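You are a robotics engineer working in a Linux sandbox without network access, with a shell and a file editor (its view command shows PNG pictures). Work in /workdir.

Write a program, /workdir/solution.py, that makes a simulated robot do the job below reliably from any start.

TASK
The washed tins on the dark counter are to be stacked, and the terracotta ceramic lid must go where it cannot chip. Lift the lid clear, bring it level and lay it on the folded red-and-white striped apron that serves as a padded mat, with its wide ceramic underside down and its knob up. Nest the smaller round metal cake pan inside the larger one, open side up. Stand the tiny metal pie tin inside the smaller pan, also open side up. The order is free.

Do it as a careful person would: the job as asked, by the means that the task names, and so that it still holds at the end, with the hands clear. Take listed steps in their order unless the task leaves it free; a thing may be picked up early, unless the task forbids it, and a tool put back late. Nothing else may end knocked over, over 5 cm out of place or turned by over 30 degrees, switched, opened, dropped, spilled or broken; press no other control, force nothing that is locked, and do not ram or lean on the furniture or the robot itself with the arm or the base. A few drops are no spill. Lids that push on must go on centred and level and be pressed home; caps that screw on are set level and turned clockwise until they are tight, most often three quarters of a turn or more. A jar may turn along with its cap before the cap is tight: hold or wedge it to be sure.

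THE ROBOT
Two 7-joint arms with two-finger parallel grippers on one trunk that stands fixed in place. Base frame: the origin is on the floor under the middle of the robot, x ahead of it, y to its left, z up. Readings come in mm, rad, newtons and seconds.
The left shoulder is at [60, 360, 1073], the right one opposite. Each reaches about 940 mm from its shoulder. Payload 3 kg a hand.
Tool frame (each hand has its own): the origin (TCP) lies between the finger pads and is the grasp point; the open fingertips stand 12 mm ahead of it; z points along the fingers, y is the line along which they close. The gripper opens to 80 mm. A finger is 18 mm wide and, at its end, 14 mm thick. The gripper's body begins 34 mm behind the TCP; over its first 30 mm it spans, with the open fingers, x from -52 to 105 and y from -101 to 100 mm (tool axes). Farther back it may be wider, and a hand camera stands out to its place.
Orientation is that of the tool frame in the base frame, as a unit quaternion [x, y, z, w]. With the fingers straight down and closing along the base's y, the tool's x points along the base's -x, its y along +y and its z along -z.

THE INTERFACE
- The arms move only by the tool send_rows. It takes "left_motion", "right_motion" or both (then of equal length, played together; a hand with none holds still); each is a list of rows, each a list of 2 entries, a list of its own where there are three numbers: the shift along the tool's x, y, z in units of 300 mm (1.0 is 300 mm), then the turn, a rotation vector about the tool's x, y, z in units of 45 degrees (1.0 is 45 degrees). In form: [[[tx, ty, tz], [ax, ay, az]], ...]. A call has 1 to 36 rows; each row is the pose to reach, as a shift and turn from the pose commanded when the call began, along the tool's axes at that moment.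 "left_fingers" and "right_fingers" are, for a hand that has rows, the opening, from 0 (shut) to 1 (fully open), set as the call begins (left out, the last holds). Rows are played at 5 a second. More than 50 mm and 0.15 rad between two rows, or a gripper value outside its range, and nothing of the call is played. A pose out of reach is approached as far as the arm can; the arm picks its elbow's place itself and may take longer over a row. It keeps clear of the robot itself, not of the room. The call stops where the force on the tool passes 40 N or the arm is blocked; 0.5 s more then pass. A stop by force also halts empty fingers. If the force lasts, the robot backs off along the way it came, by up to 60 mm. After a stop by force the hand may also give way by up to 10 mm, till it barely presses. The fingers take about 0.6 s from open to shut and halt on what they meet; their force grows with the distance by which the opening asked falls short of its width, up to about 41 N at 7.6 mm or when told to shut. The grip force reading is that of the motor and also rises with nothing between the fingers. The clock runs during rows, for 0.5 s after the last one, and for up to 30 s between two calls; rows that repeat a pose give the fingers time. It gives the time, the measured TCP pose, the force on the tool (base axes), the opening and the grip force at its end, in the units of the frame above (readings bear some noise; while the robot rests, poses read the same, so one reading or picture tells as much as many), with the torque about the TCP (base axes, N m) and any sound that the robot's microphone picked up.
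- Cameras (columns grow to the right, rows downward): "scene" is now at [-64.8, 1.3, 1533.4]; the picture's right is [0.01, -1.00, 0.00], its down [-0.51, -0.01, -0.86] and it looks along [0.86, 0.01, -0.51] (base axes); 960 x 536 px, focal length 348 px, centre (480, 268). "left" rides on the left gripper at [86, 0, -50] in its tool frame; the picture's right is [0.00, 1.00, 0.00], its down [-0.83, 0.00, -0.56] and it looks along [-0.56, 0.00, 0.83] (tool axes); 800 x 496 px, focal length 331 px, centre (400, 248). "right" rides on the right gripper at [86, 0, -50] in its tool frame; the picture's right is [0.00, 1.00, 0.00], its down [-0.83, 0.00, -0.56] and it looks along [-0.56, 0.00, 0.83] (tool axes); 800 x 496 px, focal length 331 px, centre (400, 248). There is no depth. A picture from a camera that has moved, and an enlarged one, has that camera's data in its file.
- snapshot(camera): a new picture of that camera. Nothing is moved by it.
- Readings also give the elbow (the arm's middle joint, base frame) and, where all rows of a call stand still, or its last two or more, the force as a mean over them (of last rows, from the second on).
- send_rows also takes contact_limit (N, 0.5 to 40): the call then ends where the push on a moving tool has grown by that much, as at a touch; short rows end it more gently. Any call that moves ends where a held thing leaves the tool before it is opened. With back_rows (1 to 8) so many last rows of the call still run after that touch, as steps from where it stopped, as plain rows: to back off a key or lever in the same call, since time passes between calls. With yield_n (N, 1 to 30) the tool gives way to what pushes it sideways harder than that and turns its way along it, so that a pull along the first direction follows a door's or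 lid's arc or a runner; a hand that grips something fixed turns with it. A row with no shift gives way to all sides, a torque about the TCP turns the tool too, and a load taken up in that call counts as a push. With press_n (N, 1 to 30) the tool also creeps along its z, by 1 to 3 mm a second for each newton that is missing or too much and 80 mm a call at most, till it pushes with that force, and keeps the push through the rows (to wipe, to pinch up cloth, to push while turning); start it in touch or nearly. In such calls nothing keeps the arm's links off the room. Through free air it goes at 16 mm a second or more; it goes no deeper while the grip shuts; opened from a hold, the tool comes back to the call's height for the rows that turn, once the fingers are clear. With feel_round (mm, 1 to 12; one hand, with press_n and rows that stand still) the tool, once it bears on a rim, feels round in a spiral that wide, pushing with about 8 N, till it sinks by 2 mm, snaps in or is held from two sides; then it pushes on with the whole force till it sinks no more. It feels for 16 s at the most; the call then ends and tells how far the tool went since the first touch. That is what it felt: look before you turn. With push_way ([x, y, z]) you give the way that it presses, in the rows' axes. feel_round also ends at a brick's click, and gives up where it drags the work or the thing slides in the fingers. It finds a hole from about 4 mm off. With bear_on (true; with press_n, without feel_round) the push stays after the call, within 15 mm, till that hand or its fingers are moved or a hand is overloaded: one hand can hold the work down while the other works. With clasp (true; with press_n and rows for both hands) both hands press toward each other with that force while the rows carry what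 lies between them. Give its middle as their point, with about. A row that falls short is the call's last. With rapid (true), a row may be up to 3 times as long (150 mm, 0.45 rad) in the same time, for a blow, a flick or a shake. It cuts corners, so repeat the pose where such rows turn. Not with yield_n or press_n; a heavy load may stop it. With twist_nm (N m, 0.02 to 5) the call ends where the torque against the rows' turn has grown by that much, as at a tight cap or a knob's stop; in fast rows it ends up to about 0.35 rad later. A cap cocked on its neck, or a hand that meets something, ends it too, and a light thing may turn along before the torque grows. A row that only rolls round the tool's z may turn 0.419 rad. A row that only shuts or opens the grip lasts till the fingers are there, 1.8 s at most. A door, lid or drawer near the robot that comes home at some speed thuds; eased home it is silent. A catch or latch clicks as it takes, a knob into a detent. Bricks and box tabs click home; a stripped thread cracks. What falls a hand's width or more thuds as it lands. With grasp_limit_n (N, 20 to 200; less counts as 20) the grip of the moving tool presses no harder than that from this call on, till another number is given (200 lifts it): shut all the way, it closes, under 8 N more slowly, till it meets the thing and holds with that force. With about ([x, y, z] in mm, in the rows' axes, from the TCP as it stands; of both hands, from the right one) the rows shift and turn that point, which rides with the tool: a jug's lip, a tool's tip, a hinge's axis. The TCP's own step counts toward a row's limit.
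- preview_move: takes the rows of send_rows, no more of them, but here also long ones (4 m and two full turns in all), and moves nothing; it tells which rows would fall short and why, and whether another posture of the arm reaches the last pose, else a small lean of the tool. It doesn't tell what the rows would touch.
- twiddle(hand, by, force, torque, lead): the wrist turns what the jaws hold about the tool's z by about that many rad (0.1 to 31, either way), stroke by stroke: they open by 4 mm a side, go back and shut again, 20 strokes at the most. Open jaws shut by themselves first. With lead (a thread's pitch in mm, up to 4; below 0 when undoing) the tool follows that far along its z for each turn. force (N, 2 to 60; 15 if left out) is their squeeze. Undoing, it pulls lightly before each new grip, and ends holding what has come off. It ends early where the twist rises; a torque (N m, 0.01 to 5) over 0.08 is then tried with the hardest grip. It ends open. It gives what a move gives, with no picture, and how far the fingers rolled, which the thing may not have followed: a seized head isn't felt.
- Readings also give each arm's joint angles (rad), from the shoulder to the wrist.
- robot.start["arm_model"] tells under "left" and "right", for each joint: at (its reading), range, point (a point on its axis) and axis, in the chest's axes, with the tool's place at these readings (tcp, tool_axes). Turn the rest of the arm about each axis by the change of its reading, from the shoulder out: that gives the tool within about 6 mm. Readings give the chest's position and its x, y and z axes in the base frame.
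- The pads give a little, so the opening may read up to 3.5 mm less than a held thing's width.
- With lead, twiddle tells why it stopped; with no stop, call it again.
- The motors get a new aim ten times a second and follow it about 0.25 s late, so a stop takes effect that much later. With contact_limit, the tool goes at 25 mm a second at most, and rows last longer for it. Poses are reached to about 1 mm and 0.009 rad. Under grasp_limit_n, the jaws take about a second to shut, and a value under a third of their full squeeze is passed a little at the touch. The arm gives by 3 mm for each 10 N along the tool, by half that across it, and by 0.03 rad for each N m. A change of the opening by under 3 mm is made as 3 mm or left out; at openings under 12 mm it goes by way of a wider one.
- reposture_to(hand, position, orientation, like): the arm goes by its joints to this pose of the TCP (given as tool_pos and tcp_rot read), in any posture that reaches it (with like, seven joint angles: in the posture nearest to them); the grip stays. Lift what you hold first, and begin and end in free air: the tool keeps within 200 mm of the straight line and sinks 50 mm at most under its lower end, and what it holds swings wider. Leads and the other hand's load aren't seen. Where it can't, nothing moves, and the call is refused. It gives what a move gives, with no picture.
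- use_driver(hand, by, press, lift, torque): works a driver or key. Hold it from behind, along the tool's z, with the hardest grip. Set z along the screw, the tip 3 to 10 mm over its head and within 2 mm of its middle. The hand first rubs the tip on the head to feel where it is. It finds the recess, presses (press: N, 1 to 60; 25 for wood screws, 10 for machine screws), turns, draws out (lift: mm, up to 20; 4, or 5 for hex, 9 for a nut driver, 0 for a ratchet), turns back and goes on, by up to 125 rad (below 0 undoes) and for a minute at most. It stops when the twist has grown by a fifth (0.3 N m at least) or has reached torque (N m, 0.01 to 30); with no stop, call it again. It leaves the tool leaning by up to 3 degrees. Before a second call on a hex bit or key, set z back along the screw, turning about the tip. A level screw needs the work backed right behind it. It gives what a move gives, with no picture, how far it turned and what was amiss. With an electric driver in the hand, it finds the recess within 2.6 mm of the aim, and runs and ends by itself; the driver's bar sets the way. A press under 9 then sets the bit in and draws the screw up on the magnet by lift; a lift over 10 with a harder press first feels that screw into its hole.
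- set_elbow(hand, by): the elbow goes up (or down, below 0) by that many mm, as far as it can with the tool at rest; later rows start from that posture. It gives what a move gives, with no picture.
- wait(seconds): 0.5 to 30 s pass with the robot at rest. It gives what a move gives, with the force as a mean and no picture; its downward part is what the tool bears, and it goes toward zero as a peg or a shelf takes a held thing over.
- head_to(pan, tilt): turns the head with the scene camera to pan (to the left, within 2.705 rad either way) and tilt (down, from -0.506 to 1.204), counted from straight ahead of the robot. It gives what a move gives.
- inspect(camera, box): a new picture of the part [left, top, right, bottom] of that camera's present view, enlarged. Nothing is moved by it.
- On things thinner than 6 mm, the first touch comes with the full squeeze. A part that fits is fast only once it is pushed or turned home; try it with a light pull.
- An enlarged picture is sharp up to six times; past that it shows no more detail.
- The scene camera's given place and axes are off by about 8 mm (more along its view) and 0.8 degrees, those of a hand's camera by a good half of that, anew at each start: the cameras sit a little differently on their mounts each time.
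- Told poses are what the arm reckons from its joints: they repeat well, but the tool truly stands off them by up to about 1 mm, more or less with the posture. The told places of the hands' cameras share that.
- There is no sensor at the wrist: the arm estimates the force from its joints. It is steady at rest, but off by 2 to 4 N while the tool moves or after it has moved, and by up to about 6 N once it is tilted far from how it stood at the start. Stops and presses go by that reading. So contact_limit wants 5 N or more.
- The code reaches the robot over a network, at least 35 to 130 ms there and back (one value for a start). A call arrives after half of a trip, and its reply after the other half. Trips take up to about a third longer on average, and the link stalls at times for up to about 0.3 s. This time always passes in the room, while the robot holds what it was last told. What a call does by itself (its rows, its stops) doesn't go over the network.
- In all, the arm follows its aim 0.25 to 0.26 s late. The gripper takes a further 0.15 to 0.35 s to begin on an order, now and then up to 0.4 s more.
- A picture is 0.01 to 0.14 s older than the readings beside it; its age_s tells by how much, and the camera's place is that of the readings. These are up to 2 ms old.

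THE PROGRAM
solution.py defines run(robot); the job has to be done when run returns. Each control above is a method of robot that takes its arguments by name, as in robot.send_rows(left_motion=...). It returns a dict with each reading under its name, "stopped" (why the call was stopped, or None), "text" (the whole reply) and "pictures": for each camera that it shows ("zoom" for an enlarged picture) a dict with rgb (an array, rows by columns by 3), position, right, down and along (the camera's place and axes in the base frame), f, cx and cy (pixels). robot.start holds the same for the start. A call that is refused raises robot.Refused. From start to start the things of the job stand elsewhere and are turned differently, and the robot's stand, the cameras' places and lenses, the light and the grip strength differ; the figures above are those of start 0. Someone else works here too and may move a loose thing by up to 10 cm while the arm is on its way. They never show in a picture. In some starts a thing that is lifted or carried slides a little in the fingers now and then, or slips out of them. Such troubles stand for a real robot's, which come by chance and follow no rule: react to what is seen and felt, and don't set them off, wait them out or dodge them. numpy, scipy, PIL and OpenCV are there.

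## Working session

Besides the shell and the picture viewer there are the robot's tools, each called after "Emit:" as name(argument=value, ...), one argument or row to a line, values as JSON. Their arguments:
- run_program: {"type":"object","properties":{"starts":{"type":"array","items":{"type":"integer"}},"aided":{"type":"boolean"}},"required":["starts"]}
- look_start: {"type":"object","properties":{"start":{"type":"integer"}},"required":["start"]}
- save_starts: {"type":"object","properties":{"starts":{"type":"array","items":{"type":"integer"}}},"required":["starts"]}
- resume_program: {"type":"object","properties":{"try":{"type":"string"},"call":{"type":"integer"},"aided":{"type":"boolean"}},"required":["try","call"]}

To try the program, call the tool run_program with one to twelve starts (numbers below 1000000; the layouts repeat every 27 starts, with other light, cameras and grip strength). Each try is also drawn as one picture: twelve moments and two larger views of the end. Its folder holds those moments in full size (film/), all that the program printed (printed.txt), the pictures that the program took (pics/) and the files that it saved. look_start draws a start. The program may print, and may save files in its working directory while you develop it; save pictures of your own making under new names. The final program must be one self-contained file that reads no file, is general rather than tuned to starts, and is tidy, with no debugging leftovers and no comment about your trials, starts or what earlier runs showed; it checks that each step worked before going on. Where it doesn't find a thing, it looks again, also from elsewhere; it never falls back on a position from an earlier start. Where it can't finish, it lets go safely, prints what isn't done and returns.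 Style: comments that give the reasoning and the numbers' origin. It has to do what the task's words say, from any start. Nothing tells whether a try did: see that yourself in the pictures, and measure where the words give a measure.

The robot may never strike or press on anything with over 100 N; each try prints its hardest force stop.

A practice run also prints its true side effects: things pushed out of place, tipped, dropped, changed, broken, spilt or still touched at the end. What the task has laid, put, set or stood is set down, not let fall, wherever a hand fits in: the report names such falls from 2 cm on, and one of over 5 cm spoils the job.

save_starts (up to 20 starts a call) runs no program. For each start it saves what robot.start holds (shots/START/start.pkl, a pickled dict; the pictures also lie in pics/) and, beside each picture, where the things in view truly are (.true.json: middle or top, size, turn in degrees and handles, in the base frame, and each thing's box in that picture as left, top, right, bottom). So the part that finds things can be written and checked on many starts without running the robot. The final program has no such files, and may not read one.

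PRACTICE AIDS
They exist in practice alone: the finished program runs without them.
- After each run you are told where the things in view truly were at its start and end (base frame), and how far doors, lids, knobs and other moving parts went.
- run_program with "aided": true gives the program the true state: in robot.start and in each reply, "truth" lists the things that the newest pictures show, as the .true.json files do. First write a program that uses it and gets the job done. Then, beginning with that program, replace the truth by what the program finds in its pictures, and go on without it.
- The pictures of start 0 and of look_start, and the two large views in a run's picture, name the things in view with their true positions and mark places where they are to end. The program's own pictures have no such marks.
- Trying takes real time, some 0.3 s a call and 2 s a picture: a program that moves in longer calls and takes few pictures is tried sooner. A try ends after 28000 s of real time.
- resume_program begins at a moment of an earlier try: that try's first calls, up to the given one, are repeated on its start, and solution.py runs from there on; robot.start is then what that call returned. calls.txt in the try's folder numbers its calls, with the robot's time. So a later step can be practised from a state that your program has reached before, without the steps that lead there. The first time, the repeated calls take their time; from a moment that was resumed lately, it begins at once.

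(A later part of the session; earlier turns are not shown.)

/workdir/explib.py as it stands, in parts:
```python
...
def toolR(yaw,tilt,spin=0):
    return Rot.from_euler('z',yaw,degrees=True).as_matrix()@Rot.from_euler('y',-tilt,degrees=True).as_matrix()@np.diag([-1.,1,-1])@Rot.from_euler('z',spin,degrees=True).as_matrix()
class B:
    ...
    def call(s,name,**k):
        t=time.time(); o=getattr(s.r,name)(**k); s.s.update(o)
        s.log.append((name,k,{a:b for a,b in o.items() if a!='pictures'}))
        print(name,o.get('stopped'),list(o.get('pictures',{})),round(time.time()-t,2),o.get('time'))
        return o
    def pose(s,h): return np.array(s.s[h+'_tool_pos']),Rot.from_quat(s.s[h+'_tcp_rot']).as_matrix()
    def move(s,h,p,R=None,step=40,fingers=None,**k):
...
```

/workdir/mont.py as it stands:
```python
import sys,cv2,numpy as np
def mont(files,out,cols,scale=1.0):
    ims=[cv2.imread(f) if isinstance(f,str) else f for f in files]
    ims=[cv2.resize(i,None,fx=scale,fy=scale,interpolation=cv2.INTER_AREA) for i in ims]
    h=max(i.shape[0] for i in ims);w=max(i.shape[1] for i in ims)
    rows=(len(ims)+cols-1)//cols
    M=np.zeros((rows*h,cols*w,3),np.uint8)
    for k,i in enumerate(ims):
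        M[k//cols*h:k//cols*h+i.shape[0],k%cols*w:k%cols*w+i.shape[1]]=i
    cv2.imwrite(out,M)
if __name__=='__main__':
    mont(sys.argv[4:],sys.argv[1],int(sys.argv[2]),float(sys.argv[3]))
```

View /workdir/v/a.png

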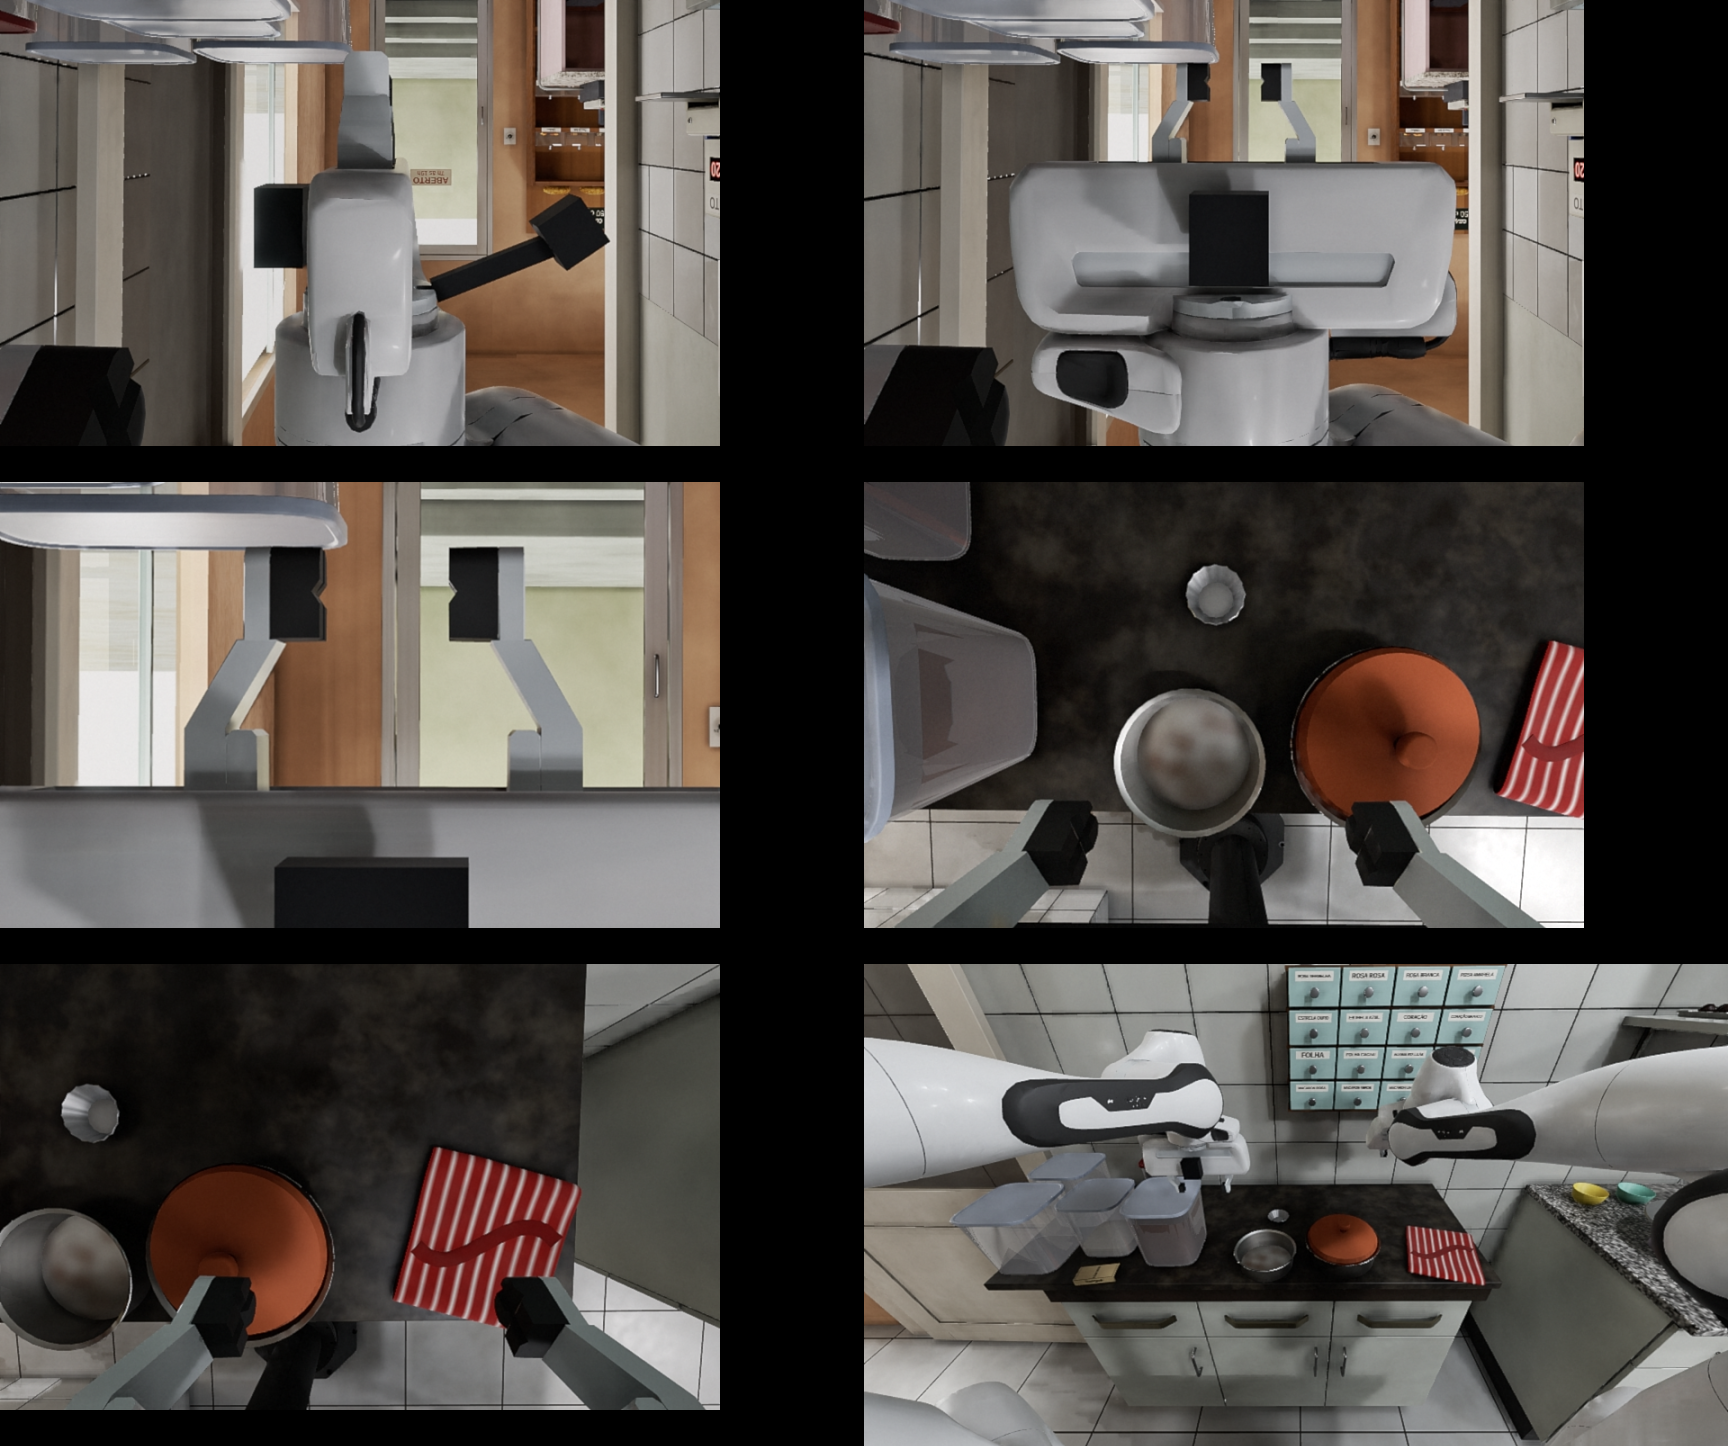

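```bash
cd /workdir; cat > kin0.py <<'E'
import pickle,numpy as np
from scipy.spatial.transform import Rotation as Rot
start,log=pickle.load(open('runs/004_start0/log.pkl','rb'))
def rod(a,t):
    K=np.array([[0,-a[2],a[1]],[a[2],0,-a[0]],[-a[1],a[0],0]]);return np.eye(3)+np.sin(t)*K+(1-np.cos(t))*K@K
class K:
    def __init__(s,h):
        m=start['arm_model'][h]; s.at=np.array(m['at']); s.P=np.array(m['point'])+start['chest position']; s.A=np.array(m['axis']); s.A/=np.linalg.norm(s.A,axis=1)[:,None]
        s.tcp=np.array(m['tcp'])+start['chest position']; s.R=np.array(m['tool_axes']).T
    def fk(s,q):
        R=np.eye(3);t=np.zeros(3);P=[];A=[]
        for i in range(7):
            P.append(R@s.P[i]+t);A.append(R@s.A[i])
            Ri=rod(s.A[i],q[i]-s.at[i]); t=t+R@(s.P[i]-Ri@s.P[i]); R=R@Ri
        return R@s.tcp+t,R@s.R,np.array(P),np.array(A)
    def ik(s,q,p,Rg,n=8):
        for _ in range(n):
            x,R,P,A=s.fk(q)
            J=np.vstack([np.cross(A,x-P).T/300,A.T]); e=np.r_[(p-x)/300,Rot.from_matrix(Rg@R.T).as_rotvec()]
            q=q+J.T@np.linalg.solve(J@J.T+1e-5*np.eye(6),e)
        return q
def swivel(P):
    u=P[4]-P[0];u/=np.linalg.norm(u); e=P[3]-P[0]; e-=u*(e@u); up=np.array([0,0,1.])-u*u[2]; up/=np.linalg.norm(up)
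    return np.degrees(np.arctan2(np.cross(up,e)@u,up@e))
if __name__=='__main__':
  ks={h:K(h) for h in ('left','right')}
  prev=start
  for n,k,o in log:
    if n!='send_rows': continue
    h='left' if 'left_motion' in k else 'right'
    kk=ks[h]; q=np.array(prev[h+'_joint angles']); x0,R0,_,_=kk.fk(q)
    for r in k[h+'_motion']:
        q=kk.ik(q,x0+R0@np.array(r[0])*300,R0@Rot.from_rotvec(np.array(r[1])*np.pi/4).as_matrix())
    qa=np.array(o[h+'_joint angles']); x,R,P,A=kk.fk(qa)
    print(h,'fkerr',np.round(x-o[h+'_tool_pos'],1),'dq',np.round(qa-q,2),'sw act',round(swivel(P)),'pred',round(swivel(kk.fk(q)[2])))
    prev=o
  import os
  for s in range(0,40,3):
    st=pickle.load(open(f'shots/{s}/start.pkl','rb'))
    print(s,[round(swivel(ks[h].fk(np.array(st[h+'_joint angles']))[2])) for h in ks], st['left_joint angles'],st['right_joint angles'],st['chest position'])
E
python3 kin0.py
```

```text
right fkerr [-0.3 -0.3  0. ] dq [ 0. -0. -0. -0.  0.  0. -0.] sw act -5 pred -5
left fkerr [-0.2  0.3 -0.3] dq [-0. -0.  0.  0.  0.  0. -0.] sw act 2 pred 2
right fkerr [-0.3  0.1  0.7] dq [-0.  0. -0. -0.  0. -0. -0.] sw act 8 pred 8
right fkerr [ 0.2 -0.3  0.1] dq [-0.  0.  0. -0. -0.  0. -0.] sw act 15 pred 15
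left fkerr [-0.4 -0.1  0.2] dq [-0.01 -0.    0.01  0.    0.01 -0.   -0.  ] sw act -1 pred -1
right fkerr [-0.1  0.3  0.5] dq [-0.   -0.    0.    0.01  0.   -0.01 -0.  ] sw act 12 pred 12
right fkerr [-0.1 -0.7 -0.3] dq [ 0.  0. -0. -0. -0.  0.  0.] sw act -5 pred -6
left fkerr [ 0.4 -0.4  0.2] dq [-0.02  0.    0.02 -0.01 -0.    0.   -0.  ] sw act 0 pred -1
left fkerr [ 0.  -0.4  0.5] dq [-0.01 -0.    0.01  0.   -0.   -0.    0.  ] sw act 0 pred 0
left fkerr [ 0.4 -0.2  0. ] dq [ 0.05 -0.01 -0.05 -0.   -0.01  0.    0.01] sw act -6 pred -5
right fkerr [-0.1  0.   0.6] dq [-0.  0.  0. -0.  0.  0.  0.] sw act 4 pred 4
right fkerr [ 0.4 -0.1  0.5] dq [-0.    0.   -0.   -0.    0.   -0.   -0.01] sw act 10 pred 10
right fkerr [0.1 0.2 0.3] dq [-0.01  0.    0.01  0.    0.   -0.   -0.  ] sw act 3 pred 3
0 [1, -4] [0.408, -0.058, 0.129, 1.695, 0.009, 1.504, 0.538] [0.026, -0.637, 0.084, 2.454, 0.051, 1.323, 0.08] [-0.0, -0.2, 1073.2]
3 [-1, 2] [0.283, 0.105, 0.08, 1.614, -0.009, 1.421, 0.363] [0.051, -0.492, -0.042, 2.258, -0.021, 1.375, 0.017] [-0.0, 0.1, 1073.0]
6 [1, 1] [0.281, -0.108, 0.112, 1.772, 0.012, 1.477, 0.391] [-0.065, -0.349, -0.037, 2.11, -0.012, 1.379, -0.098] [0.1, 0.2, 1073.0]
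9 [1, 0] [0.117, -0.12, 0.091, 1.74, 0.01, 1.522, 0.206] [0.033, -0.208, -0.017, 2.016, -0.003, 1.332, 0.017] [0.2, -0.1, 1072.9]
12 [-1, -2] [0.257, 0.173, 0.108, 1.625, -0.019, 1.346, 0.368] [-0.007, -0.436, 0.063, 2.059, 0.026, 1.518, 0.049] [0.0, 0.0, 1073.0]
15 [1, -4] [0.349, -0.126, 0.096, 1.922, 0.012, 1.344, 0.442] [-0.024, -0.562, 0.08, 2.222, 0.044, 1.482, 0.04] [-0.1, -0.0, 1072.9]
18 [-2, -4] [0.267, 0.264, 0.117, 1.442, -0.03, 1.438, 0.386] [0.049, -0.597, 0.084, 2.269, 0.047, 1.468, 0.113] [0.0, 0.1, 1072.9]
21 [1, 1] [0.197, -0.147, 0.12, 1.84, 0.017, 1.447, 0.316] [0.112, 0.089, 0.089, 1.656, -0.007, 1.398, 0.201] [0.0, -0.1, 1073.0]
24 [4, -2] [0.148, -0.332, 0.159, 2.049, 0.052, 1.421, 0.291] [0.117, -0.206, 0.126, 2.105, 0.026, 1.241, 0.227] [-0.1, -0.2, 1072.8]
27 [1, 0] [0.339, -0.133, 0.091, 1.913, 0.012, 1.361, 0.424] [0.065, -0.199, -0.019, 1.847, -0.003, 1.496, 0.045] [-0.1, -0.1, 1073.0]
30 [0, 0] [0.36, -0.023, 0.087, 1.899, 0.002, 1.265, 0.447] [0.051, -0.134, 0.035, 1.808, 0.003, 1.466, 0.086] [0.1, -0.1, 1073.1]
33 [1, -2] [0.3, -0.127, 0.087, 1.904, 0.01, 1.365, 0.382] [0.075, -0.311, 0.079, 2.056, 0.023, 1.396, 0.145] [0.1, -0.1, 1073.0]
36 [0, -5] [0.267, 0.052, 0.086, 1.674, -0.003, 1.415, 0.351] [0.143, -0.374, 0.155, 2.007, 0.058, 1.504, 0.283] [0.0, 0.2, 1073.0]
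39 [0, 0] [0.183, 0.059, 0.093, 1.794, -0.005, 1.288, 0.278] [0.079, -0.068, 0.024, 1.883, 0.002, 1.326, 0.103] [0.0, -0.1, 1073.0]
```

```bash
cd /workdir; cat explib.py > solution.py; cat >> solution.py <<'E'
def run(robot):
    b=B(robot)
    T={}
    def upd(o,*names):
        for t in o.get('truth',[]): T[t['name']]=t
        for n in names: print('   TRUE',n,T[n]['centre'],T[n]['yaw'],T[n]['tilt'],T[n]['foot_top_z'],T[n].get('handles'))
    def look(h,*names):
        upd(b.call('snapshot',camera=h)); upd(b.call('snapshot',camera='scene'),*names)
    def wait(h):
        o=b.call('wait',seconds=0.5); print('   wait F',o[h+'_contact_force'],o[h+'_torque'],o[h+'_grip_width'],o[h+'_finger_force'])
    upd(robot.start)
    b.call('head_to',pan=0,tilt=0.7)
    b.move('left',[450,250,1200],toolR(0,0))
    h='right'
    b.move(h,[500,-250,1170],toolR(0,0,-90))
    R=toolR(0,25,-179.9)
    k=np.array(T['filter lid']['handles'][0])
    b.move(h,k+[0,0,100],R)
    look(h,'filter lid')
    b.move(h,k+[0,0,35],R)
    look(h,'filter lid')
    b.move(h,k+[0,0,0],R,contact_limit=8)
    wait(h)
    b.move(h,k,R,fingers=0); wait(h)
    look(h,'filter lid','round cake pan')
    b.move(h,k+[0,0,30],R,step=10); wait(h)
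    look(h,'filter lid')
    a=np.array(T['folded apron']['centre'])
    b.move(h,[a[0],a[1],k[2]+30],R,step=25); wait(h)
    look(h,'filter lid')
    b.move(h,[a[0],a[1],926+48+20],R,step=25); wait(h)
    look(h,'filter lid')
    b.move(h,[a[0],a[1],926+48-15],R,step=3,contact_limit=6); wait(h)
    look(h,'filter lid','folded apron')
    p,_=b.pose(h)
    b.move(h,p,R,fingers=1); wait(h)
    b.move(h,p+[0,0,130],R)
    look(h,'filter lid','folded apron')
    b.move(h,[450,-400,1200],R)
    # small pan, near wall
    h='left'
    s=np.array(T['small cake pan']['centre']); L=np.array(T['round cake pan']['centre'])
    R=toolR(0,0,90)
    g=np.array([s[0]-76,s[1],957-9])
    b.move(h,g+[0,0,150],R,fingers=0.45)
    look(h,'small cake pan')
    b.move(h,g+[0,0,45],R)
    look(h,'small cake pan')
    b.move(h,g,R,contact_limit=8); wait(h)
    b.move(h,g,R,fingers=0); wait(h)
    look(h,'small cake pan')
    b.move(h,g+[0,0,85],R,step=15); wait(h)
    look(h,'small cake pan')
    s2=np.array(T['small cake pan']['centre']); off=b.pose(h)[0]-s2
    t=np.array([L[0]+5+off[0],L[1]+off[1],g[2]+85])
    b.move(h,t,R,step=25); wait(h)
    look(h,'small cake pan','round cake pan')
    b.move(h,t-[0,0,55],R,step=15,contact_limit=8); wait(h)
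    look(h,'small cake pan','round cake pan')
    b.move(h,t-[0,0,90],R,step=3,contact_limit=6); wait(h)
    look(h,'small cake pan','round cake pan')
    p,_=b.pose(h)
    b.move(h,p,R,fingers=0.2); wait(h)
    look(h,'small cake pan','round cake pan')
    b.move(h,p+[0,0,40],R,step=10,contact_limit=8)
    b.move(h,p+[0,0,150],R,fingers=1)
    look(h,'small cake pan','round cake pan')
    # tin
    c=np.array(T['empty pie tin']['centre']); g=np.array([c[0],c[1],928])
    R=toolR(-20,30,179.9)
    b.move(h,g+[-40,0,150],R)
    look(h,'empty pie tin')
    b.move(h,g+[0,0,35],R)
    look(h,'empty pie tin')
    b.move(h,g,R,contact_limit=8); wait(h)
    b.move(h,g,R,fingers=0,grasp_limit_n=20); wait(h)
    look(h,'empty pie tin')
    b.move(h,g+[0,0,20],R,step=10); wait(h)
    look(h,'empty pie tin')
    g=np.array([600,120,928])
    b.move(h,g+[0,0,20],R,step=25); wait(h)
    b.move(h,g-[0,0,5],R,step=3,contact_limit=6); wait(h)
    look(h,'empty pie tin')
    p,_=b.pose(h)
    b.move(h,p,R,fingers=1); wait(h)
    b.move(h,p+[0,0,60],R)
    R=toolR(-20,0,179.9)
    look(h,'empty pie tin')
    c=np.array(T['empty pie tin']['centre']); g=np.array([c[0],c[1],931])
    b.move(h,g+[0,0,35],R)
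    look(h,'empty pie tin')
    b.move(h,g,R,contact_limit=8); wait(h)
    b.move(h,g,R,fingers=0,grasp_limit_n=20); wait(h)
    b.move(h,g+[0,0,85],R,step=15); wait(h)
    look(h,'empty pie tin','small cake pan')
    s=np.array(T['small cake pan']['centre'])
    b.move(h,[s[0],s[1],g[2]+85],R,step=25)
    look(h,'empty pie tin','small cake pan')
    b.move(h,[s[0],s[1],g[2]+25],R,step=15)
    b.move(h,[s[0],s[1],g[2]],R,step=3,contact_limit=6); wait(h)
    look(h,'empty pie tin','small cake pan')
    p,_=b.pose(h)
    b.move(h,p,R,fingers=1); wait(h)
    b.move(h,p+[0,0,150],R)
    b.move(h,p+[0,0,200],toolR(-20,30,179.9))
    look(h,'empty pie tin','small cake pan','round cake pan')
    pickle.dump((robot.start,b.log),open('log.pkl','wb'))
E
```

```text
(no output)
```

Emit:
run_program(
  starts=[0],
  aided=true,
)

```text
start 0: the program ran to its end; ended at 118 s after 125 calls; force stops 0; side effects: none; picture: runs/005_start0/film.png
truly, at the start (base frame, mm): filter lid middle [611.0, -120.0, 993.0], turned 0.0 degrees; folded apron middle [608.0, -409.0, 915.0], turned 75.0 degrees; small cake pan middle [579.0, 93.0, 931.0], turned -106.0 degrees; empty pie tin middle [772.0, 68.0, 917.0], turned -110.0 degrees; dirty pan top [579.0, 93.0, 909.0], turned -106.0 degrees; cocoa tub lid middle [648.0, 365.0, 1086.0], turned 0.0 degrees; round cake pan middle [608.0, -120.0, 936.0], turned 0.0 degrees; pink macaron drawer middle [899.0, -38.0, 1273.0], slid to 0.0 (shut 0.0, open 115.0); cocoa tub middle [648.0, 365.0, 996.0], turned 0.0 degrees; green leaf drawer middle [899.0, -38.0, 1358.0], slid to 0.0 (shut 0.0, open 115.0); gold star drawer middle [899.0, -38.0, 1443.0], slid to 0.0 (shut 0.0, open 115.0)
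truly, at the end (base frame, mm): filter lid middle [608.0, -409.0, 952.0], turned 0.0 degrees; folded apron middle [608.0, -409.0, 915.0], turned 75.0 degrees; small cake pan middle [616.0, -121.0, 935.0], turned -102.0 degrees; round pan top [608.0, -120.0, 909.0], turned 0.0 degrees; empty pie tin middle [616.0, -121.0, 925.0], turned -110.0 degrees; dirty pan top [616.0, -121.0, 913.0], turned -102.0 degrees; round cake pan middle [608.0, -120.0, 936.0], turned 0.0 degrees; green macaron drawer middle [899.0, -166.0, 1273.0], slid to 0.0 (shut 0.0, open 115.0); pink macaron drawer middle [899.0, -38.0, 1273.0], slid to 0.0 (shut 0.0, open 115.0); yellow macaron drawer middle [899.0, -294.0, 1273.0], slid to 0.0 (shut 0.0, open 115.0); brown leaf drawer middle [899.0, -166.0, 1358.0], slid to 0.0 (shut 0.0, open 115.0); green leaf drawer middle [899.0, -38.0, 1358.0], slid to 0.0 (shut 0.0, open 115.0); purple butterfly drawer middle [899.0, -294.0, 1358.0], slid to 0.0 (shut 0.0, open 115.0); blue star drawer middle [899.0, -166.0, 1443.0], slid to 0.0 (shut 0.0, open 115.0); gold star drawer middle [899.0, -38.0, 1443.0], slid to 0.0 (shut 0.0, open 115.0); brown macaron drawer middle [899.0, -422.0, 1273.0], slid to 0.0 (shut 0.0, open 115.0)
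truly, parts that move: pink macaron drawer slides from 0 (shut) to 115 (open) mm: 0 at the start, 0 to 0 on the way, 0 at the end; green leaf drawer slides from 0 (shut) to 115 (open) mm: 0 at the start, 0 to 0 on the way, 0 at the end; gold star drawer slides from 0 (shut) to 115 (open) mm: 0 at the start, 0 to 0 on the way, 0 at the end; yellow macaron drawer slides from 0 (shut) to 115 (open) mm: 0 at the start, 0 to 0 on the way, 0 at the end; green macaron drawer slides from 0 (shut) to 115 (open) mm: 0 at the start, 0 to 0 on the way, 0 at the end; purple butterfly drawer slides from 0 (shut) to 115 (open) mm: 0 at the start, 0 to 0 on the way, 0 at the end; brown macaron drawer slides from 0 (shut) to 115 (open) mm: 0 at the start, 0 to 0 on the way, 0 at the end; brown leaf drawer slides from 0 (shut) to 115 (open) mm: 0 at the start, 0 to 0 on the way, 0 at the end
 0.18, -0.19] 66.8 19.1
snapshot None ['left'] 0.73 None
snapshot None ['scene'] 0.78 None
   TRUE empty pie tin [601.0, 121.0, 1002.0] -110.0 0 [990.0, 1013.0] None
   TRUE small cake pan [616.0, -121.0, 935.0] -102.0 0 [909.0, 961.0] None
send_rows None [] 6.61 107.6
    left [ 616. -121. 1016.] err [-0.8 -0.1 -0.4] [-0.04 -0.23 -0.25] F [-0.5, -0.4, -0.1] T [0.07, -0.11, 0.02] w 66.8 18.3 [0.494, 0.672, 0.319, 1.262, -0.209, 1.234, -2.676]
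snapshot None ['left'] 0.74 None
snapshot None ['scene'] 0.84 None
   TRUE empty pie tin [616.0, -121.0, 1001.0] -110.0 0 [989.0, 1013.0] None
   TRUE small cake pan [616.0, -121.0, 935.0] -102.0 0 [909.0, 961.0] None
send_rows None [] 3.5 109.3
    left [ 616. -121.  956.] err [ 0.4 -0.1 -0.3] [ 0.07 -0.25 -0.25] F [0.9, 0.0, 0.3] T [0.17, 0.17, 0.03] w 66.8 19.3 [0.513, 0.719, 0.278, 1.333, -0.204, 1.114, -2.676]
send_rows stopped in row 9 (left hand): the force on the tool changed by as much as was asked; the commanded pose now lies on the row's line, as far along as the tool got [] 5.32 111.7
    left [ 616. -121.  931.] err [-0.3 -0.6  8.3] [-0.05  0.36  0.32] F [0.4, 0.1, 1.1] T [0.12, 0.18, -0.01] w 66.8 19.2 [0.513, 0.742, 0.278, 1.34, -0.206, 1.093, -2.667]
wait None [] 2.41 112.8
   wait F [0.2, 0.1, 1.1] [0.12, 0.18, 0.0] 66.8 19.6
snapshot None ['left'] 0.72 None
snapshot None ['scene'] 0.86 None
   TRUE empty pie tin [617.0, -121.0, 925.0] -110.0 0 [913.0, 936.0] None
   TRUE small cake pan [616.0, -121.0, 935.0] -102.0 0 [909.0, 961.0] None
send_rows None [] 2.15 113.8
    left [ 615.7 -121.6  939.3] err [-0.1  0.2 -0.3] [ 0.    0.   -0.02] F [0.0, -0.5, 0.3] T [0.21, 0.0, -0.05] w 79.8 0.1 [0.513, 0.738, 0.278, 1.346, -0.209, 1.086, -2.67]
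wait None [] 1.58 114.9
   wait F [0.3, -0.5, 0.2] [0.2, 0.02, -0.05] 79.8 0.1
send_rows None [] 2.34 116.4
    left [ 615.7 -121.6 1089.3] err [-0.5 -0.3  0.6] [ 0.    0.   -0.14] F [0.2, -0.9, -2.0] T [0.04, -0.01, -0.01] w 79.8 0.0 [0.518, 0.658, 0.312, 1.091, -0.192, 1.417, -2.691]
send_rows None [] 2.53 118.2
    left [ 615.7 -121.6 1139.3] err [ 0.5  0.5 -0.9] [0.25 0.18 0.16] F [0.6, -1.9, -2.3] T [0.07, -0.07, 0.07] w 79.8 0.1 [0.513, 0.325, 0.262, 1.634, -0.415, 0.747, -2.501]
snapshot None ['left'] 0.75 None
snapshot None ['scene'] 0.8 None
   TRUE empty pie tin [616.0, -121.0, 925.0] -110.0 0 [913.0, 936.0] None
   TRUE small cake pan [616.0, -121.0, 935.0] -102.0 0 [909.0, 961.0] None
   TRUE round cake pan [608.0, -120.0, 936.0] 0.0 0 [905.0, 967.0] None
```

```bash
cd /workdir; R=runs/005_start0; grep -vE "^(snapshot|wait None|send_rows None)" $R/printed.txt | sed -E 's/\[[-0-9., ]*\]$//; s/the commanded pose.*//' | cut -c1-170 | head -112; ls $R/pics/*.png | xargs -n1 basename | tr '\n' ' '
```

```text
head_to None [] 1.66 1.2
    left [ 450  250 1200] err [-0.3  0.2  0.4] [-0.11  0.11  0.  ] F [0.4, -1.6, -0.6] T [0.24, -0.16, -0.05] w 80.1 0.1 
    right [ 500 -250 1170] err [ 0.2 -0.5  0. ] [-0.08  0.08 -0.16] F [-1.4, 0.8, 1.9] T [-0.2, -0.43, 0.02] w 80.1 0.0 
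    right [ 610. -120. 1114.] err [-0.5  0.7  0. ] [ 0.16 -0.07  0.25] F [-1.2, 0.3, 3.0] T [-0.18, -0.29, 0.19] w 80.1 0.0 
   TRUE filter lid [611.0, -120.0, 993.0] 0.0 3 [961.0, 1026.0] [[610.0, -120.0, 1014.0]]
    right [ 610. -120. 1049.] err [ 0.  -0.9 -0.1] [ 0.18 -0.07  0.14] F [0.1, 2.0, 3.6] T [-0.04, 0.11, 0.05] w 80.1 0.0 
   TRUE filter lid [611.0, -120.0, 993.0] 0.0 3 [961.0, 1026.0] [[610.0, -120.0, 1014.0]]
    right [ 610. -120. 1014.] err [-0.1  0.2 -0.2] [-0.3  -0.07 -0.32] F [-1.1, 1.6, 2.9] T [-0.05, 0.13, 0.1] w 80.1 0.1 
   wait F [-1.0, 1.4, 3.0] [-0.04, 0.13, 0.1] 80.1 0.0
    right [ 610. -120. 1014.] err [-0.1  0.2  0.1] [ 0.18 -0.07  0.14] F [-1.1, 1.8, 3.0] T [-0.19, 0.0, 0.15] w 33.0 41.1 
   wait F [-1.3, 1.7, 3.1] [-0.17, 0.02, 0.15] 33.0 41.3
   TRUE filter lid [611.0, -120.0, 993.0] 0.0 3 [961.0, 1026.0] [[610.0, -120.0, 1014.0]]
   TRUE round cake pan [608.0, -120.0, 936.0] 0.0 0 [905.0, 967.0] None
    right [ 610. -120. 1044.] err [ 0.7 -0.2  0.3] [ 0.09 -0.07  0.  ] F [0.4, 1.0, -1.8] T [-0.05, 0.18, -0.04] w 33.0 40.9 
   wait F [0.2, 0.9, -1.8] [-0.07, 0.18, -0.05] 33.0 41.1
   TRUE filter lid [612.0, -120.0, 1024.0] 0.0 3 [991.0, 1056.0] [[610.0, -120.0, 1044.0]]
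    right [ 608. -409. 1044.] err [-1.3 -0.4  1.1] [-0.3   0.29 -0.32] F [0.6, 0.6, -2.0] T [-0.16, 0.05, 0.18] w 33.0 40.8 
   wait F [0.5, 0.6, -1.9] [-0.16, 0.06, 0.18] 33.0 41.3
   TRUE filter lid [608.0, -410.0, 1024.0] 0.0 3 [991.0, 1057.0] [[607.0, -409.0, 1045.0]]
    right [ 608. -409.  994.] err [-0.1  0.4  0.4] [-0.18 -0.07  0.18] F [-0.6, 1.3, 0.3] T [-0.13, -0.24, 0.09] w 33.0 40.6 
   wait F [-0.6, 1.1, 0.3] [-0.12, -0.23, 0.08] 33.0 40.3
   TRUE filter lid [609.0, -409.0, 973.0] 0.0 3 [940.0, 1007.0] [[608.0, -409.0, 994.0]]
send_rows stopped in row 9 (right hand): the force on the tool changed by as much as was asked; 
    right [ 608. -409.  959.] err [ 0.6 -0.3 14.2] [ 0.16 -0.07  0.25] F [-2.5, -0.8, 1.5] T [0.11, -0.06, 0.21] w 33.0 41.1 
   wait F [-2.4, -0.6, 1.1] [0.1, -0.04, 0.22] 33.0 41.0
   TRUE filter lid [609.0, -409.0, 952.0] 0.0 0 [925.0, 979.0] [[609.0, -409.0, 973.0]]
   TRUE folded apron [608.0, -409.0, 915.0] 75.0 0 [904.0, 926.0] None
    right [ 608.7 -409.2  973.2] err [-0.3  0.1  0.3] [ 0.12 -0.07 -0.11] F [-0.9, 0.1, 3.7] T [0.08, -0.04, 0.2] w 79.8 0.0 
   wait F [-0.9, 0.2, 3.7] [0.06, -0.05, 0.19] 79.8 0.2
    right [ 608.7 -409.2 1103.2] err [ 0.3  0.6 -0.1] [-0.1   0.29 -0.16] F [0.4, -0.1, 3.0] T [-0.01, 0.05, -0.08] w 79.8 0.2 
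   TRUE filter lid [608.0, -409.0, 952.0] 0.0 0 [925.0, 979.0] [[608.0, -409.0, 973.0]]
   TRUE folded apron [608.0, -409.0, 915.0] 75.0 0 [904.0, 926.0] None
    right [ 450 -400 1200] err [-0.3 -0.4 -0.4] [-0.1  -0.18 -0.16] F [-0.2, 0.5, 1.8] T [-0.03, 0.04, -0.02] w 79.8 0.1 
    left [ 503.   93. 1098.] err [ 0.1 -0.4 -0.2] [ 0.24  0.08 -0.  ] F [1.0, 1.2, 0.3] T [-0.05, 0.14, 0.02] w 35.6 0.1 
   TRUE small cake pan [579.0, 93.0, 931.0] -106.0 0 [905.0, 957.0] None
    left [503.  93. 993.] err [ 0.3  0.4 -0.4] [-0.08  0.08  0.08] F [0.2, -0.3, 0.5] T [0.08, 0.07, 0.01] w 35.6 0.1 
   TRUE small cake pan [579.0, 93.0, 931.0] -106.0 0 [905.0, 957.0] None
    left [503.  93. 948.] err [0.  0.3 0.4] [-0.08 -0.24  0.08] F [-0.5, 0.1, 0.3] T [0.09, -0.14, 0.04] w 35.6 0.1 
   wait F [-0.5, 0.2, 0.3] [0.09, -0.14, 0.04] 35.6 0.0
    left [503.  93. 948.] err [ 0.8 -0.9  2.1] [-0.08 -1.05 -0.  ] F [0.5, -0.3, 2.1] T [0.12, -0.86, -0.14] w 6.5 41.5 
   wait F [0.3, -0.2, 2.1] [0.12, -0.88, -0.14] 6.5 40.3
   TRUE small cake pan [580.0, 97.0, 933.0] -103.0 2 [904.0, 963.0] None
    left [ 503.   93. 1033.] err [ 0.3  0.5 -1.9] [-0.08  1.22  0.16] F [-1.7, -0.2, -2.5] T [-0.11, 0.07, -0.18] w 5.2 41.0 
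   wait F [-1.9, -0.1, -2.6] [-0.12, 0.05, -0.19] 5.2 41.2
   TRUE small cake pan [577.0, 98.0, 1004.0] -102.0 9 [962.0, 1046.0] None
    left [ 539.3 -124.5 1033. ] err [-0.9 -0.6 -1. ] [ 0.24 -0.24 -0.16] F [0.2, -0.2, -0.4] T [0.15, 0.15, -0.2] w 5.2 40.8 
   wait F [0.2, -0.2, -0.3] [0.15, 0.14, -0.2] 5.2 40.6
   TRUE small cake pan [612.0, -120.0, 1007.0] -102.0 8 [968.0, 1046.0] None
   TRUE round cake pan [608.0, -120.0, 936.0] 0.0 0 [905.0, 967.0] None
    left [ 539.3 -124.5  978. ] err [-0.5  0.3 -0.2] [ 0.16 -0.16 -0.08] F [-0.2, -0.9, -1.0] T [0.33, -0.02, 0.08] w 5.2 41.2 
   wait F [-0.1, -0.9, -0.8] [0.34, -0.01, 0.09] 5.2 40.4
   TRUE small cake pan [613.0, -120.0, 953.0] -102.0 8 [913.0, 992.0] None
   TRUE round cake pan [608.0, -120.0, 936.0] 0.0 0 [905.0, 967.0] None
send_rows stopped in row 8 (left hand): the force on the tool changed by as much as was asked; 
    left [ 539.3 -124.5  943. ] err [-0.3 -0.8 23.2] [ 0.   -1.46 -0.16] F [0.2, -1.0, 0.6] T [0.27, -0.4, -0.17] w 5.5 41.2 
   wait F [-1.1, -1.8, 2.1] [0.31, -0.69, -0.26] 5.5 41.5
   TRUE small cake pan [614.0, -121.0, 943.0] -103.0 7 [906.0, 981.0] None
   TRUE round cake pan [608.0, -120.0, 936.0] 0.0 0 [905.0, 967.0] None
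    left [ 539.2 -124.9  966.7] err [ 0.1  0.  -2. ] [-0.41  1.05 -0.32] F [0.7, -1.0, -0.6] T [0.23, 0.2, -0.19] w 16.4 0.2 
   wait F [0.6, -1.0, -0.7] [0.23, 0.18, -0.19] 16.4 0.0
   TRUE small cake pan [616.0, -121.0, 935.0] -102.0 0 [909.0, 961.0] None
   TRUE round cake pan [608.0, -120.0, 936.0] 0.0 0 [905.0, 967.0] None
    left [ 539.2 -124.9 1006.7] err [ 0.   0.4 -0.2] [ 0.08 -0.08  0.16] F [0.1, -0.6, -1.6] T [0.19, -0.04, -0.05] w 16.4 0.1 
    left [ 539.2 -124.9 1116.7] err [-0.1  0.1  0.5] [-0.    0.32  0.16] F [0.3, 0.1, 0.3] T [0.18, -0.08, -0.23] w 79.8 0.1 
   TRUE small cake pan [616.0, -121.0, 935.0] -102.0 0 [909.0, 961.0] None
   TRUE round cake pan [608.0, -120.0, 936.0] 0.0 0 [905.0, 967.0] None
    left [ 732.   68. 1078.] err [ 0.4  0.  -0.1] [-0.12  0.02  0.09] F [0.1, -2.3, -2.5] T [0.23, 0.0, 0.08] w 79.8 0.2 
   TRUE empty pie tin [772.0, 68.0, 917.0] -110.0 0 [905.0, 928.0] None
    left [772.  68. 963.] err [ 0.7  0.  -0.1] [-0.08 -0.27 -0.27] F [-0.1, -1.0, -1.2] T [0.06, -0.07, -0.01] w 79.8 0.0 
   TRUE empty pie tin [772.0, 68.0, 917.0] -110.0 0 [905.0, 928.0] None
    left [772.  68. 928.] err [-0.1 -0.2  0.7] [0.3  0.29 0.05] F [0.0, -0.4, -0.4] T [0.1, -0.16, 0.05] w 79.8 0.0 
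   wait F [0.0, -0.5, -0.4] [0.1, -0.15, 0.06] 79.8 0.1
    left [772.  68. 928.] err [-0.2 -0.1 -0.4] [-0.27 -0.21  0.05] F [0.1, -1.2, -1.0] T [0.34, -0.2, 0.07] w 66.8 19.0 
   wait F [0.1, -1.2, -0.9] [0.33, -0.19, 0.06] 66.8 19.4
   TRUE empty pie tin [772.0, 68.0, 917.0] -110.0 0 [905.0, 928.0] None
    left [772.  68. 948.] err [-0.1  0.2  0.3] [0.28 0.18 0.05] F [-0.5, -0.6, -2.4] T [0.11, -0.2, -0.07] w 66.8 19.6 
   wait F [-0.5, -0.7, -2.4] [0.11, -0.2, -0.06] 66.8 19.0
   TRUE empty pie tin [772.0, 69.0, 937.0] -110.0 1 [925.0, 949.0] None
    left [600 120 948] err [-0.2  0.  -0.8] [ 0.2  -0.07  0.15] F [0.6, -1.3, -1.4] T [0.22, -0.06, 0.23] w 66.8 19.5 
   wait F [0.7, -1.4, -1.5] [0.22, -0.07, 0.23] 66.8 19.0
send_rows stopped in row 10 (left hand): the force on the tool changed by as much as was asked; 
    left [600 120 923] err [ 0.2 -0.2  4.8] [-0.28 -0.09  0.15] F [-0.7, -1.0, -0.4] T [0.2, 0.01, 0.15] w 66.8 19.6 
   wait F [-0.7, -1.2, -0.3] [0.22, 0.0, 0.16] 66.8 19.3
   TRUE empty pie tin [600.0, 120.0, 917.0] -110.0 0 [905.0, 928.0] None
    left [600.2 119.8 927.8] err [0.1 0.  0.1] [ 0.19 -0.17  0.16] F [-0.6, -1.5, -0.4] T [0.24, -0.05, 0.19] w 79.8 0.0 
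   wait F [-0.8, -1.5, -0.5] [0.25, -0.06, 0.19] 79.8 0.0
    left [600.2 119.8 987.8] err [-0.2 -0.1 -0.4] [-0.25  0.02 -0.32] F [1.0, -1.5, -1.4] T [0.07, 0.06, 0.09] w 79.8 0.0 
   TRUE empty pie tin [600.0, 120.0, 917.0] -110.0 0 [905.0, 928.0] None
    left [600. 120. 966.] err [ 0.3  0.9 -0.1] [ 0.11 -0.02 -0.14] F [1.1, 0.1, 0.0] T [0.15, 0.08, 0.06] w 79.8 0.2 
   TRUE empty pie tin [600.0, 120.0, 917.0] -110.0 0 [905.0, 928.0] None
    left [600. 120. 931.] err [ 0.1 -0.5  0.2] [ 0.21 -0.15  0.56] F [0.4, -0.3, -0.2] T [0.16, 0.25, -0.12] w 79.8 0.0 
   wait F [0.4, -0.1, -0.1] [0.14, 0.24, -0.12] 79.8 0.0
    left [600. 120. 931.] err [ 0.  -0.1  0.1] [-0.3   0.29 -0.27] F [-0.6, -0.7, 1.8] T [0.11, 0.07, -0.06] w 67.1 9.7 
   wait F [0.0, -0.1, -0.2] [0.06, 0.08, -0.06] 66.8 19.1
    left [ 600.  120. 1016.] err [-0.1  0.3  0.1] [0.02 0.11 0.2 ] F [1.0, -0.9, 0.1] T [0.16, 0.18, -0.19] w 66.8 19.2 
   wait F [1.0, -0.8, 0.0] [0.15, 0.18, -0.19] 66.8 19.1
   TRUE empty pie tin [601.0, 121.0, 1002.0] -110.0 0 [990.0, 1013.0] None
   TRUE small cake pan [616.0, -121.0, 935.0] -102.0 0 [909.0, 961.0] None
    left [ 616. -121. 1016.] err [-0.8 -0.1 -0.4] [-0.04 -0.23 -0.25] F [-0.5, -0.4, -0.1] T [0.07, -0.11, 0.02] w 66.8 18.3 
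   TRUE empty pie tin [616.0, -121.0, 1001.0] -110.0 0 [989.0, 1013.0] None
   TRUE small cake pan [616.0, -121.0, 935.0] -102.0 0 [909.0, 961.0] None
    left [ 616. -121.  956.] err [ 0.4 -0.1 -0.3] [ 0.07 -0.25 -0.25] F [0.9, 0.0, 0.3] T [0.17, 0.17, 0.03] w 66.8 19.3 
send_rows stopped in row 9 (left hand): the force on the tool changed by as much as was asked; 
    left [ 616. -121.  931.] err [-0.3 -0.6  8.3] [-0.05  0.36  0.32] F [0.4, 0.1, 1.1] T [0.12, 0.18, -0.01] w 66.8 19.2 
   wait F [0.2, 0.1, 1.1] [0.12, 0.18, 0.0] 66.8 19.6
   TRUE empty pie tin [617.0, -121.0, 925.0] -110.0 0 [913.0, 936.0] None
   TRUE small cake pan [616.0, -121.0, 935.0] -102.0 0 [909.0, 961.0] None
    left [ 615.7 -121.6  939.3] err [-0.1  0.2 -0.3] [ 0.    0.   -0.02] F [0.0, -0.5, 0.3] T [0.21, 0.0, -0.05] w 79.8 0.1 
   wait F [0.3, -0.5, 0.2] [0.2, 0.02, -0.05] 79.8 0.1
    left [ 615.7 -121.6 1089.3] err [-0.5 -0.3  0.6] [ 0.    0.   -0.14] F [0.2, -0.9, -2.0] T [0.04, -0.01, -0.01] w 79.8 0.0 
    left [ 615.7 -121.6 1139.3] err [ 0.5  0.5 -0.9] [0.25 0.18 0.16] F [0.6, -1.9, -2.3] T [0.07, -0.07, 0.07] w 79.8 0.1 
   TRUE empty pie tin [616.0, -121.0, 925.0] -110.0 0 [913.0, 936.0] None
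000_left.png 000_right.png 000_scene.png 006_right.png 007_scene.png 009_right.png 010_scene.png 016_right.png 017_scene.png 020_right.png 021_scene.png 024_right.png 025_scene.png 028_right.png 029_scene.png 032_right.png 033_scene.png 037_right.png 038_scene.png 042_left.png 043_scene.png 045_left.png 046_scene.png 052_left.png 053_scene.png 056_left.png 057_scene.png 060_left.png 061_scene.png 064_left.png 065_scene.png 068_left.png 069_scene.png 072_left.png 073_scene.png 076_left.png 077_scene.png 079_left.png 080_scene.png 082_left.png 083_scene.png 089_left.png 090_scene.png 093_left.png 094_scene.png 100_left.png 101_scene.png 105_left.png 106_scene.png 108_left.png 109_scene.png 117_left.png 118_scene.png 120_left.png 121_scene.png 125_left.png 126_scene.png 131_left.png 132_scene.png 
```

```bash
cd /workdir; R=runs/005_start0/pics; python3 mont.py v/a.png 3 0.75 $R/{006,009,020,024,028,037}_right.png $R/{042,045,056,060,064,072}_left.png;  python3 mont.py v/b.png 3 0.75 $R/{079,082,089,108,117,120,125,131}_left.png
```

```text
(no output)
```

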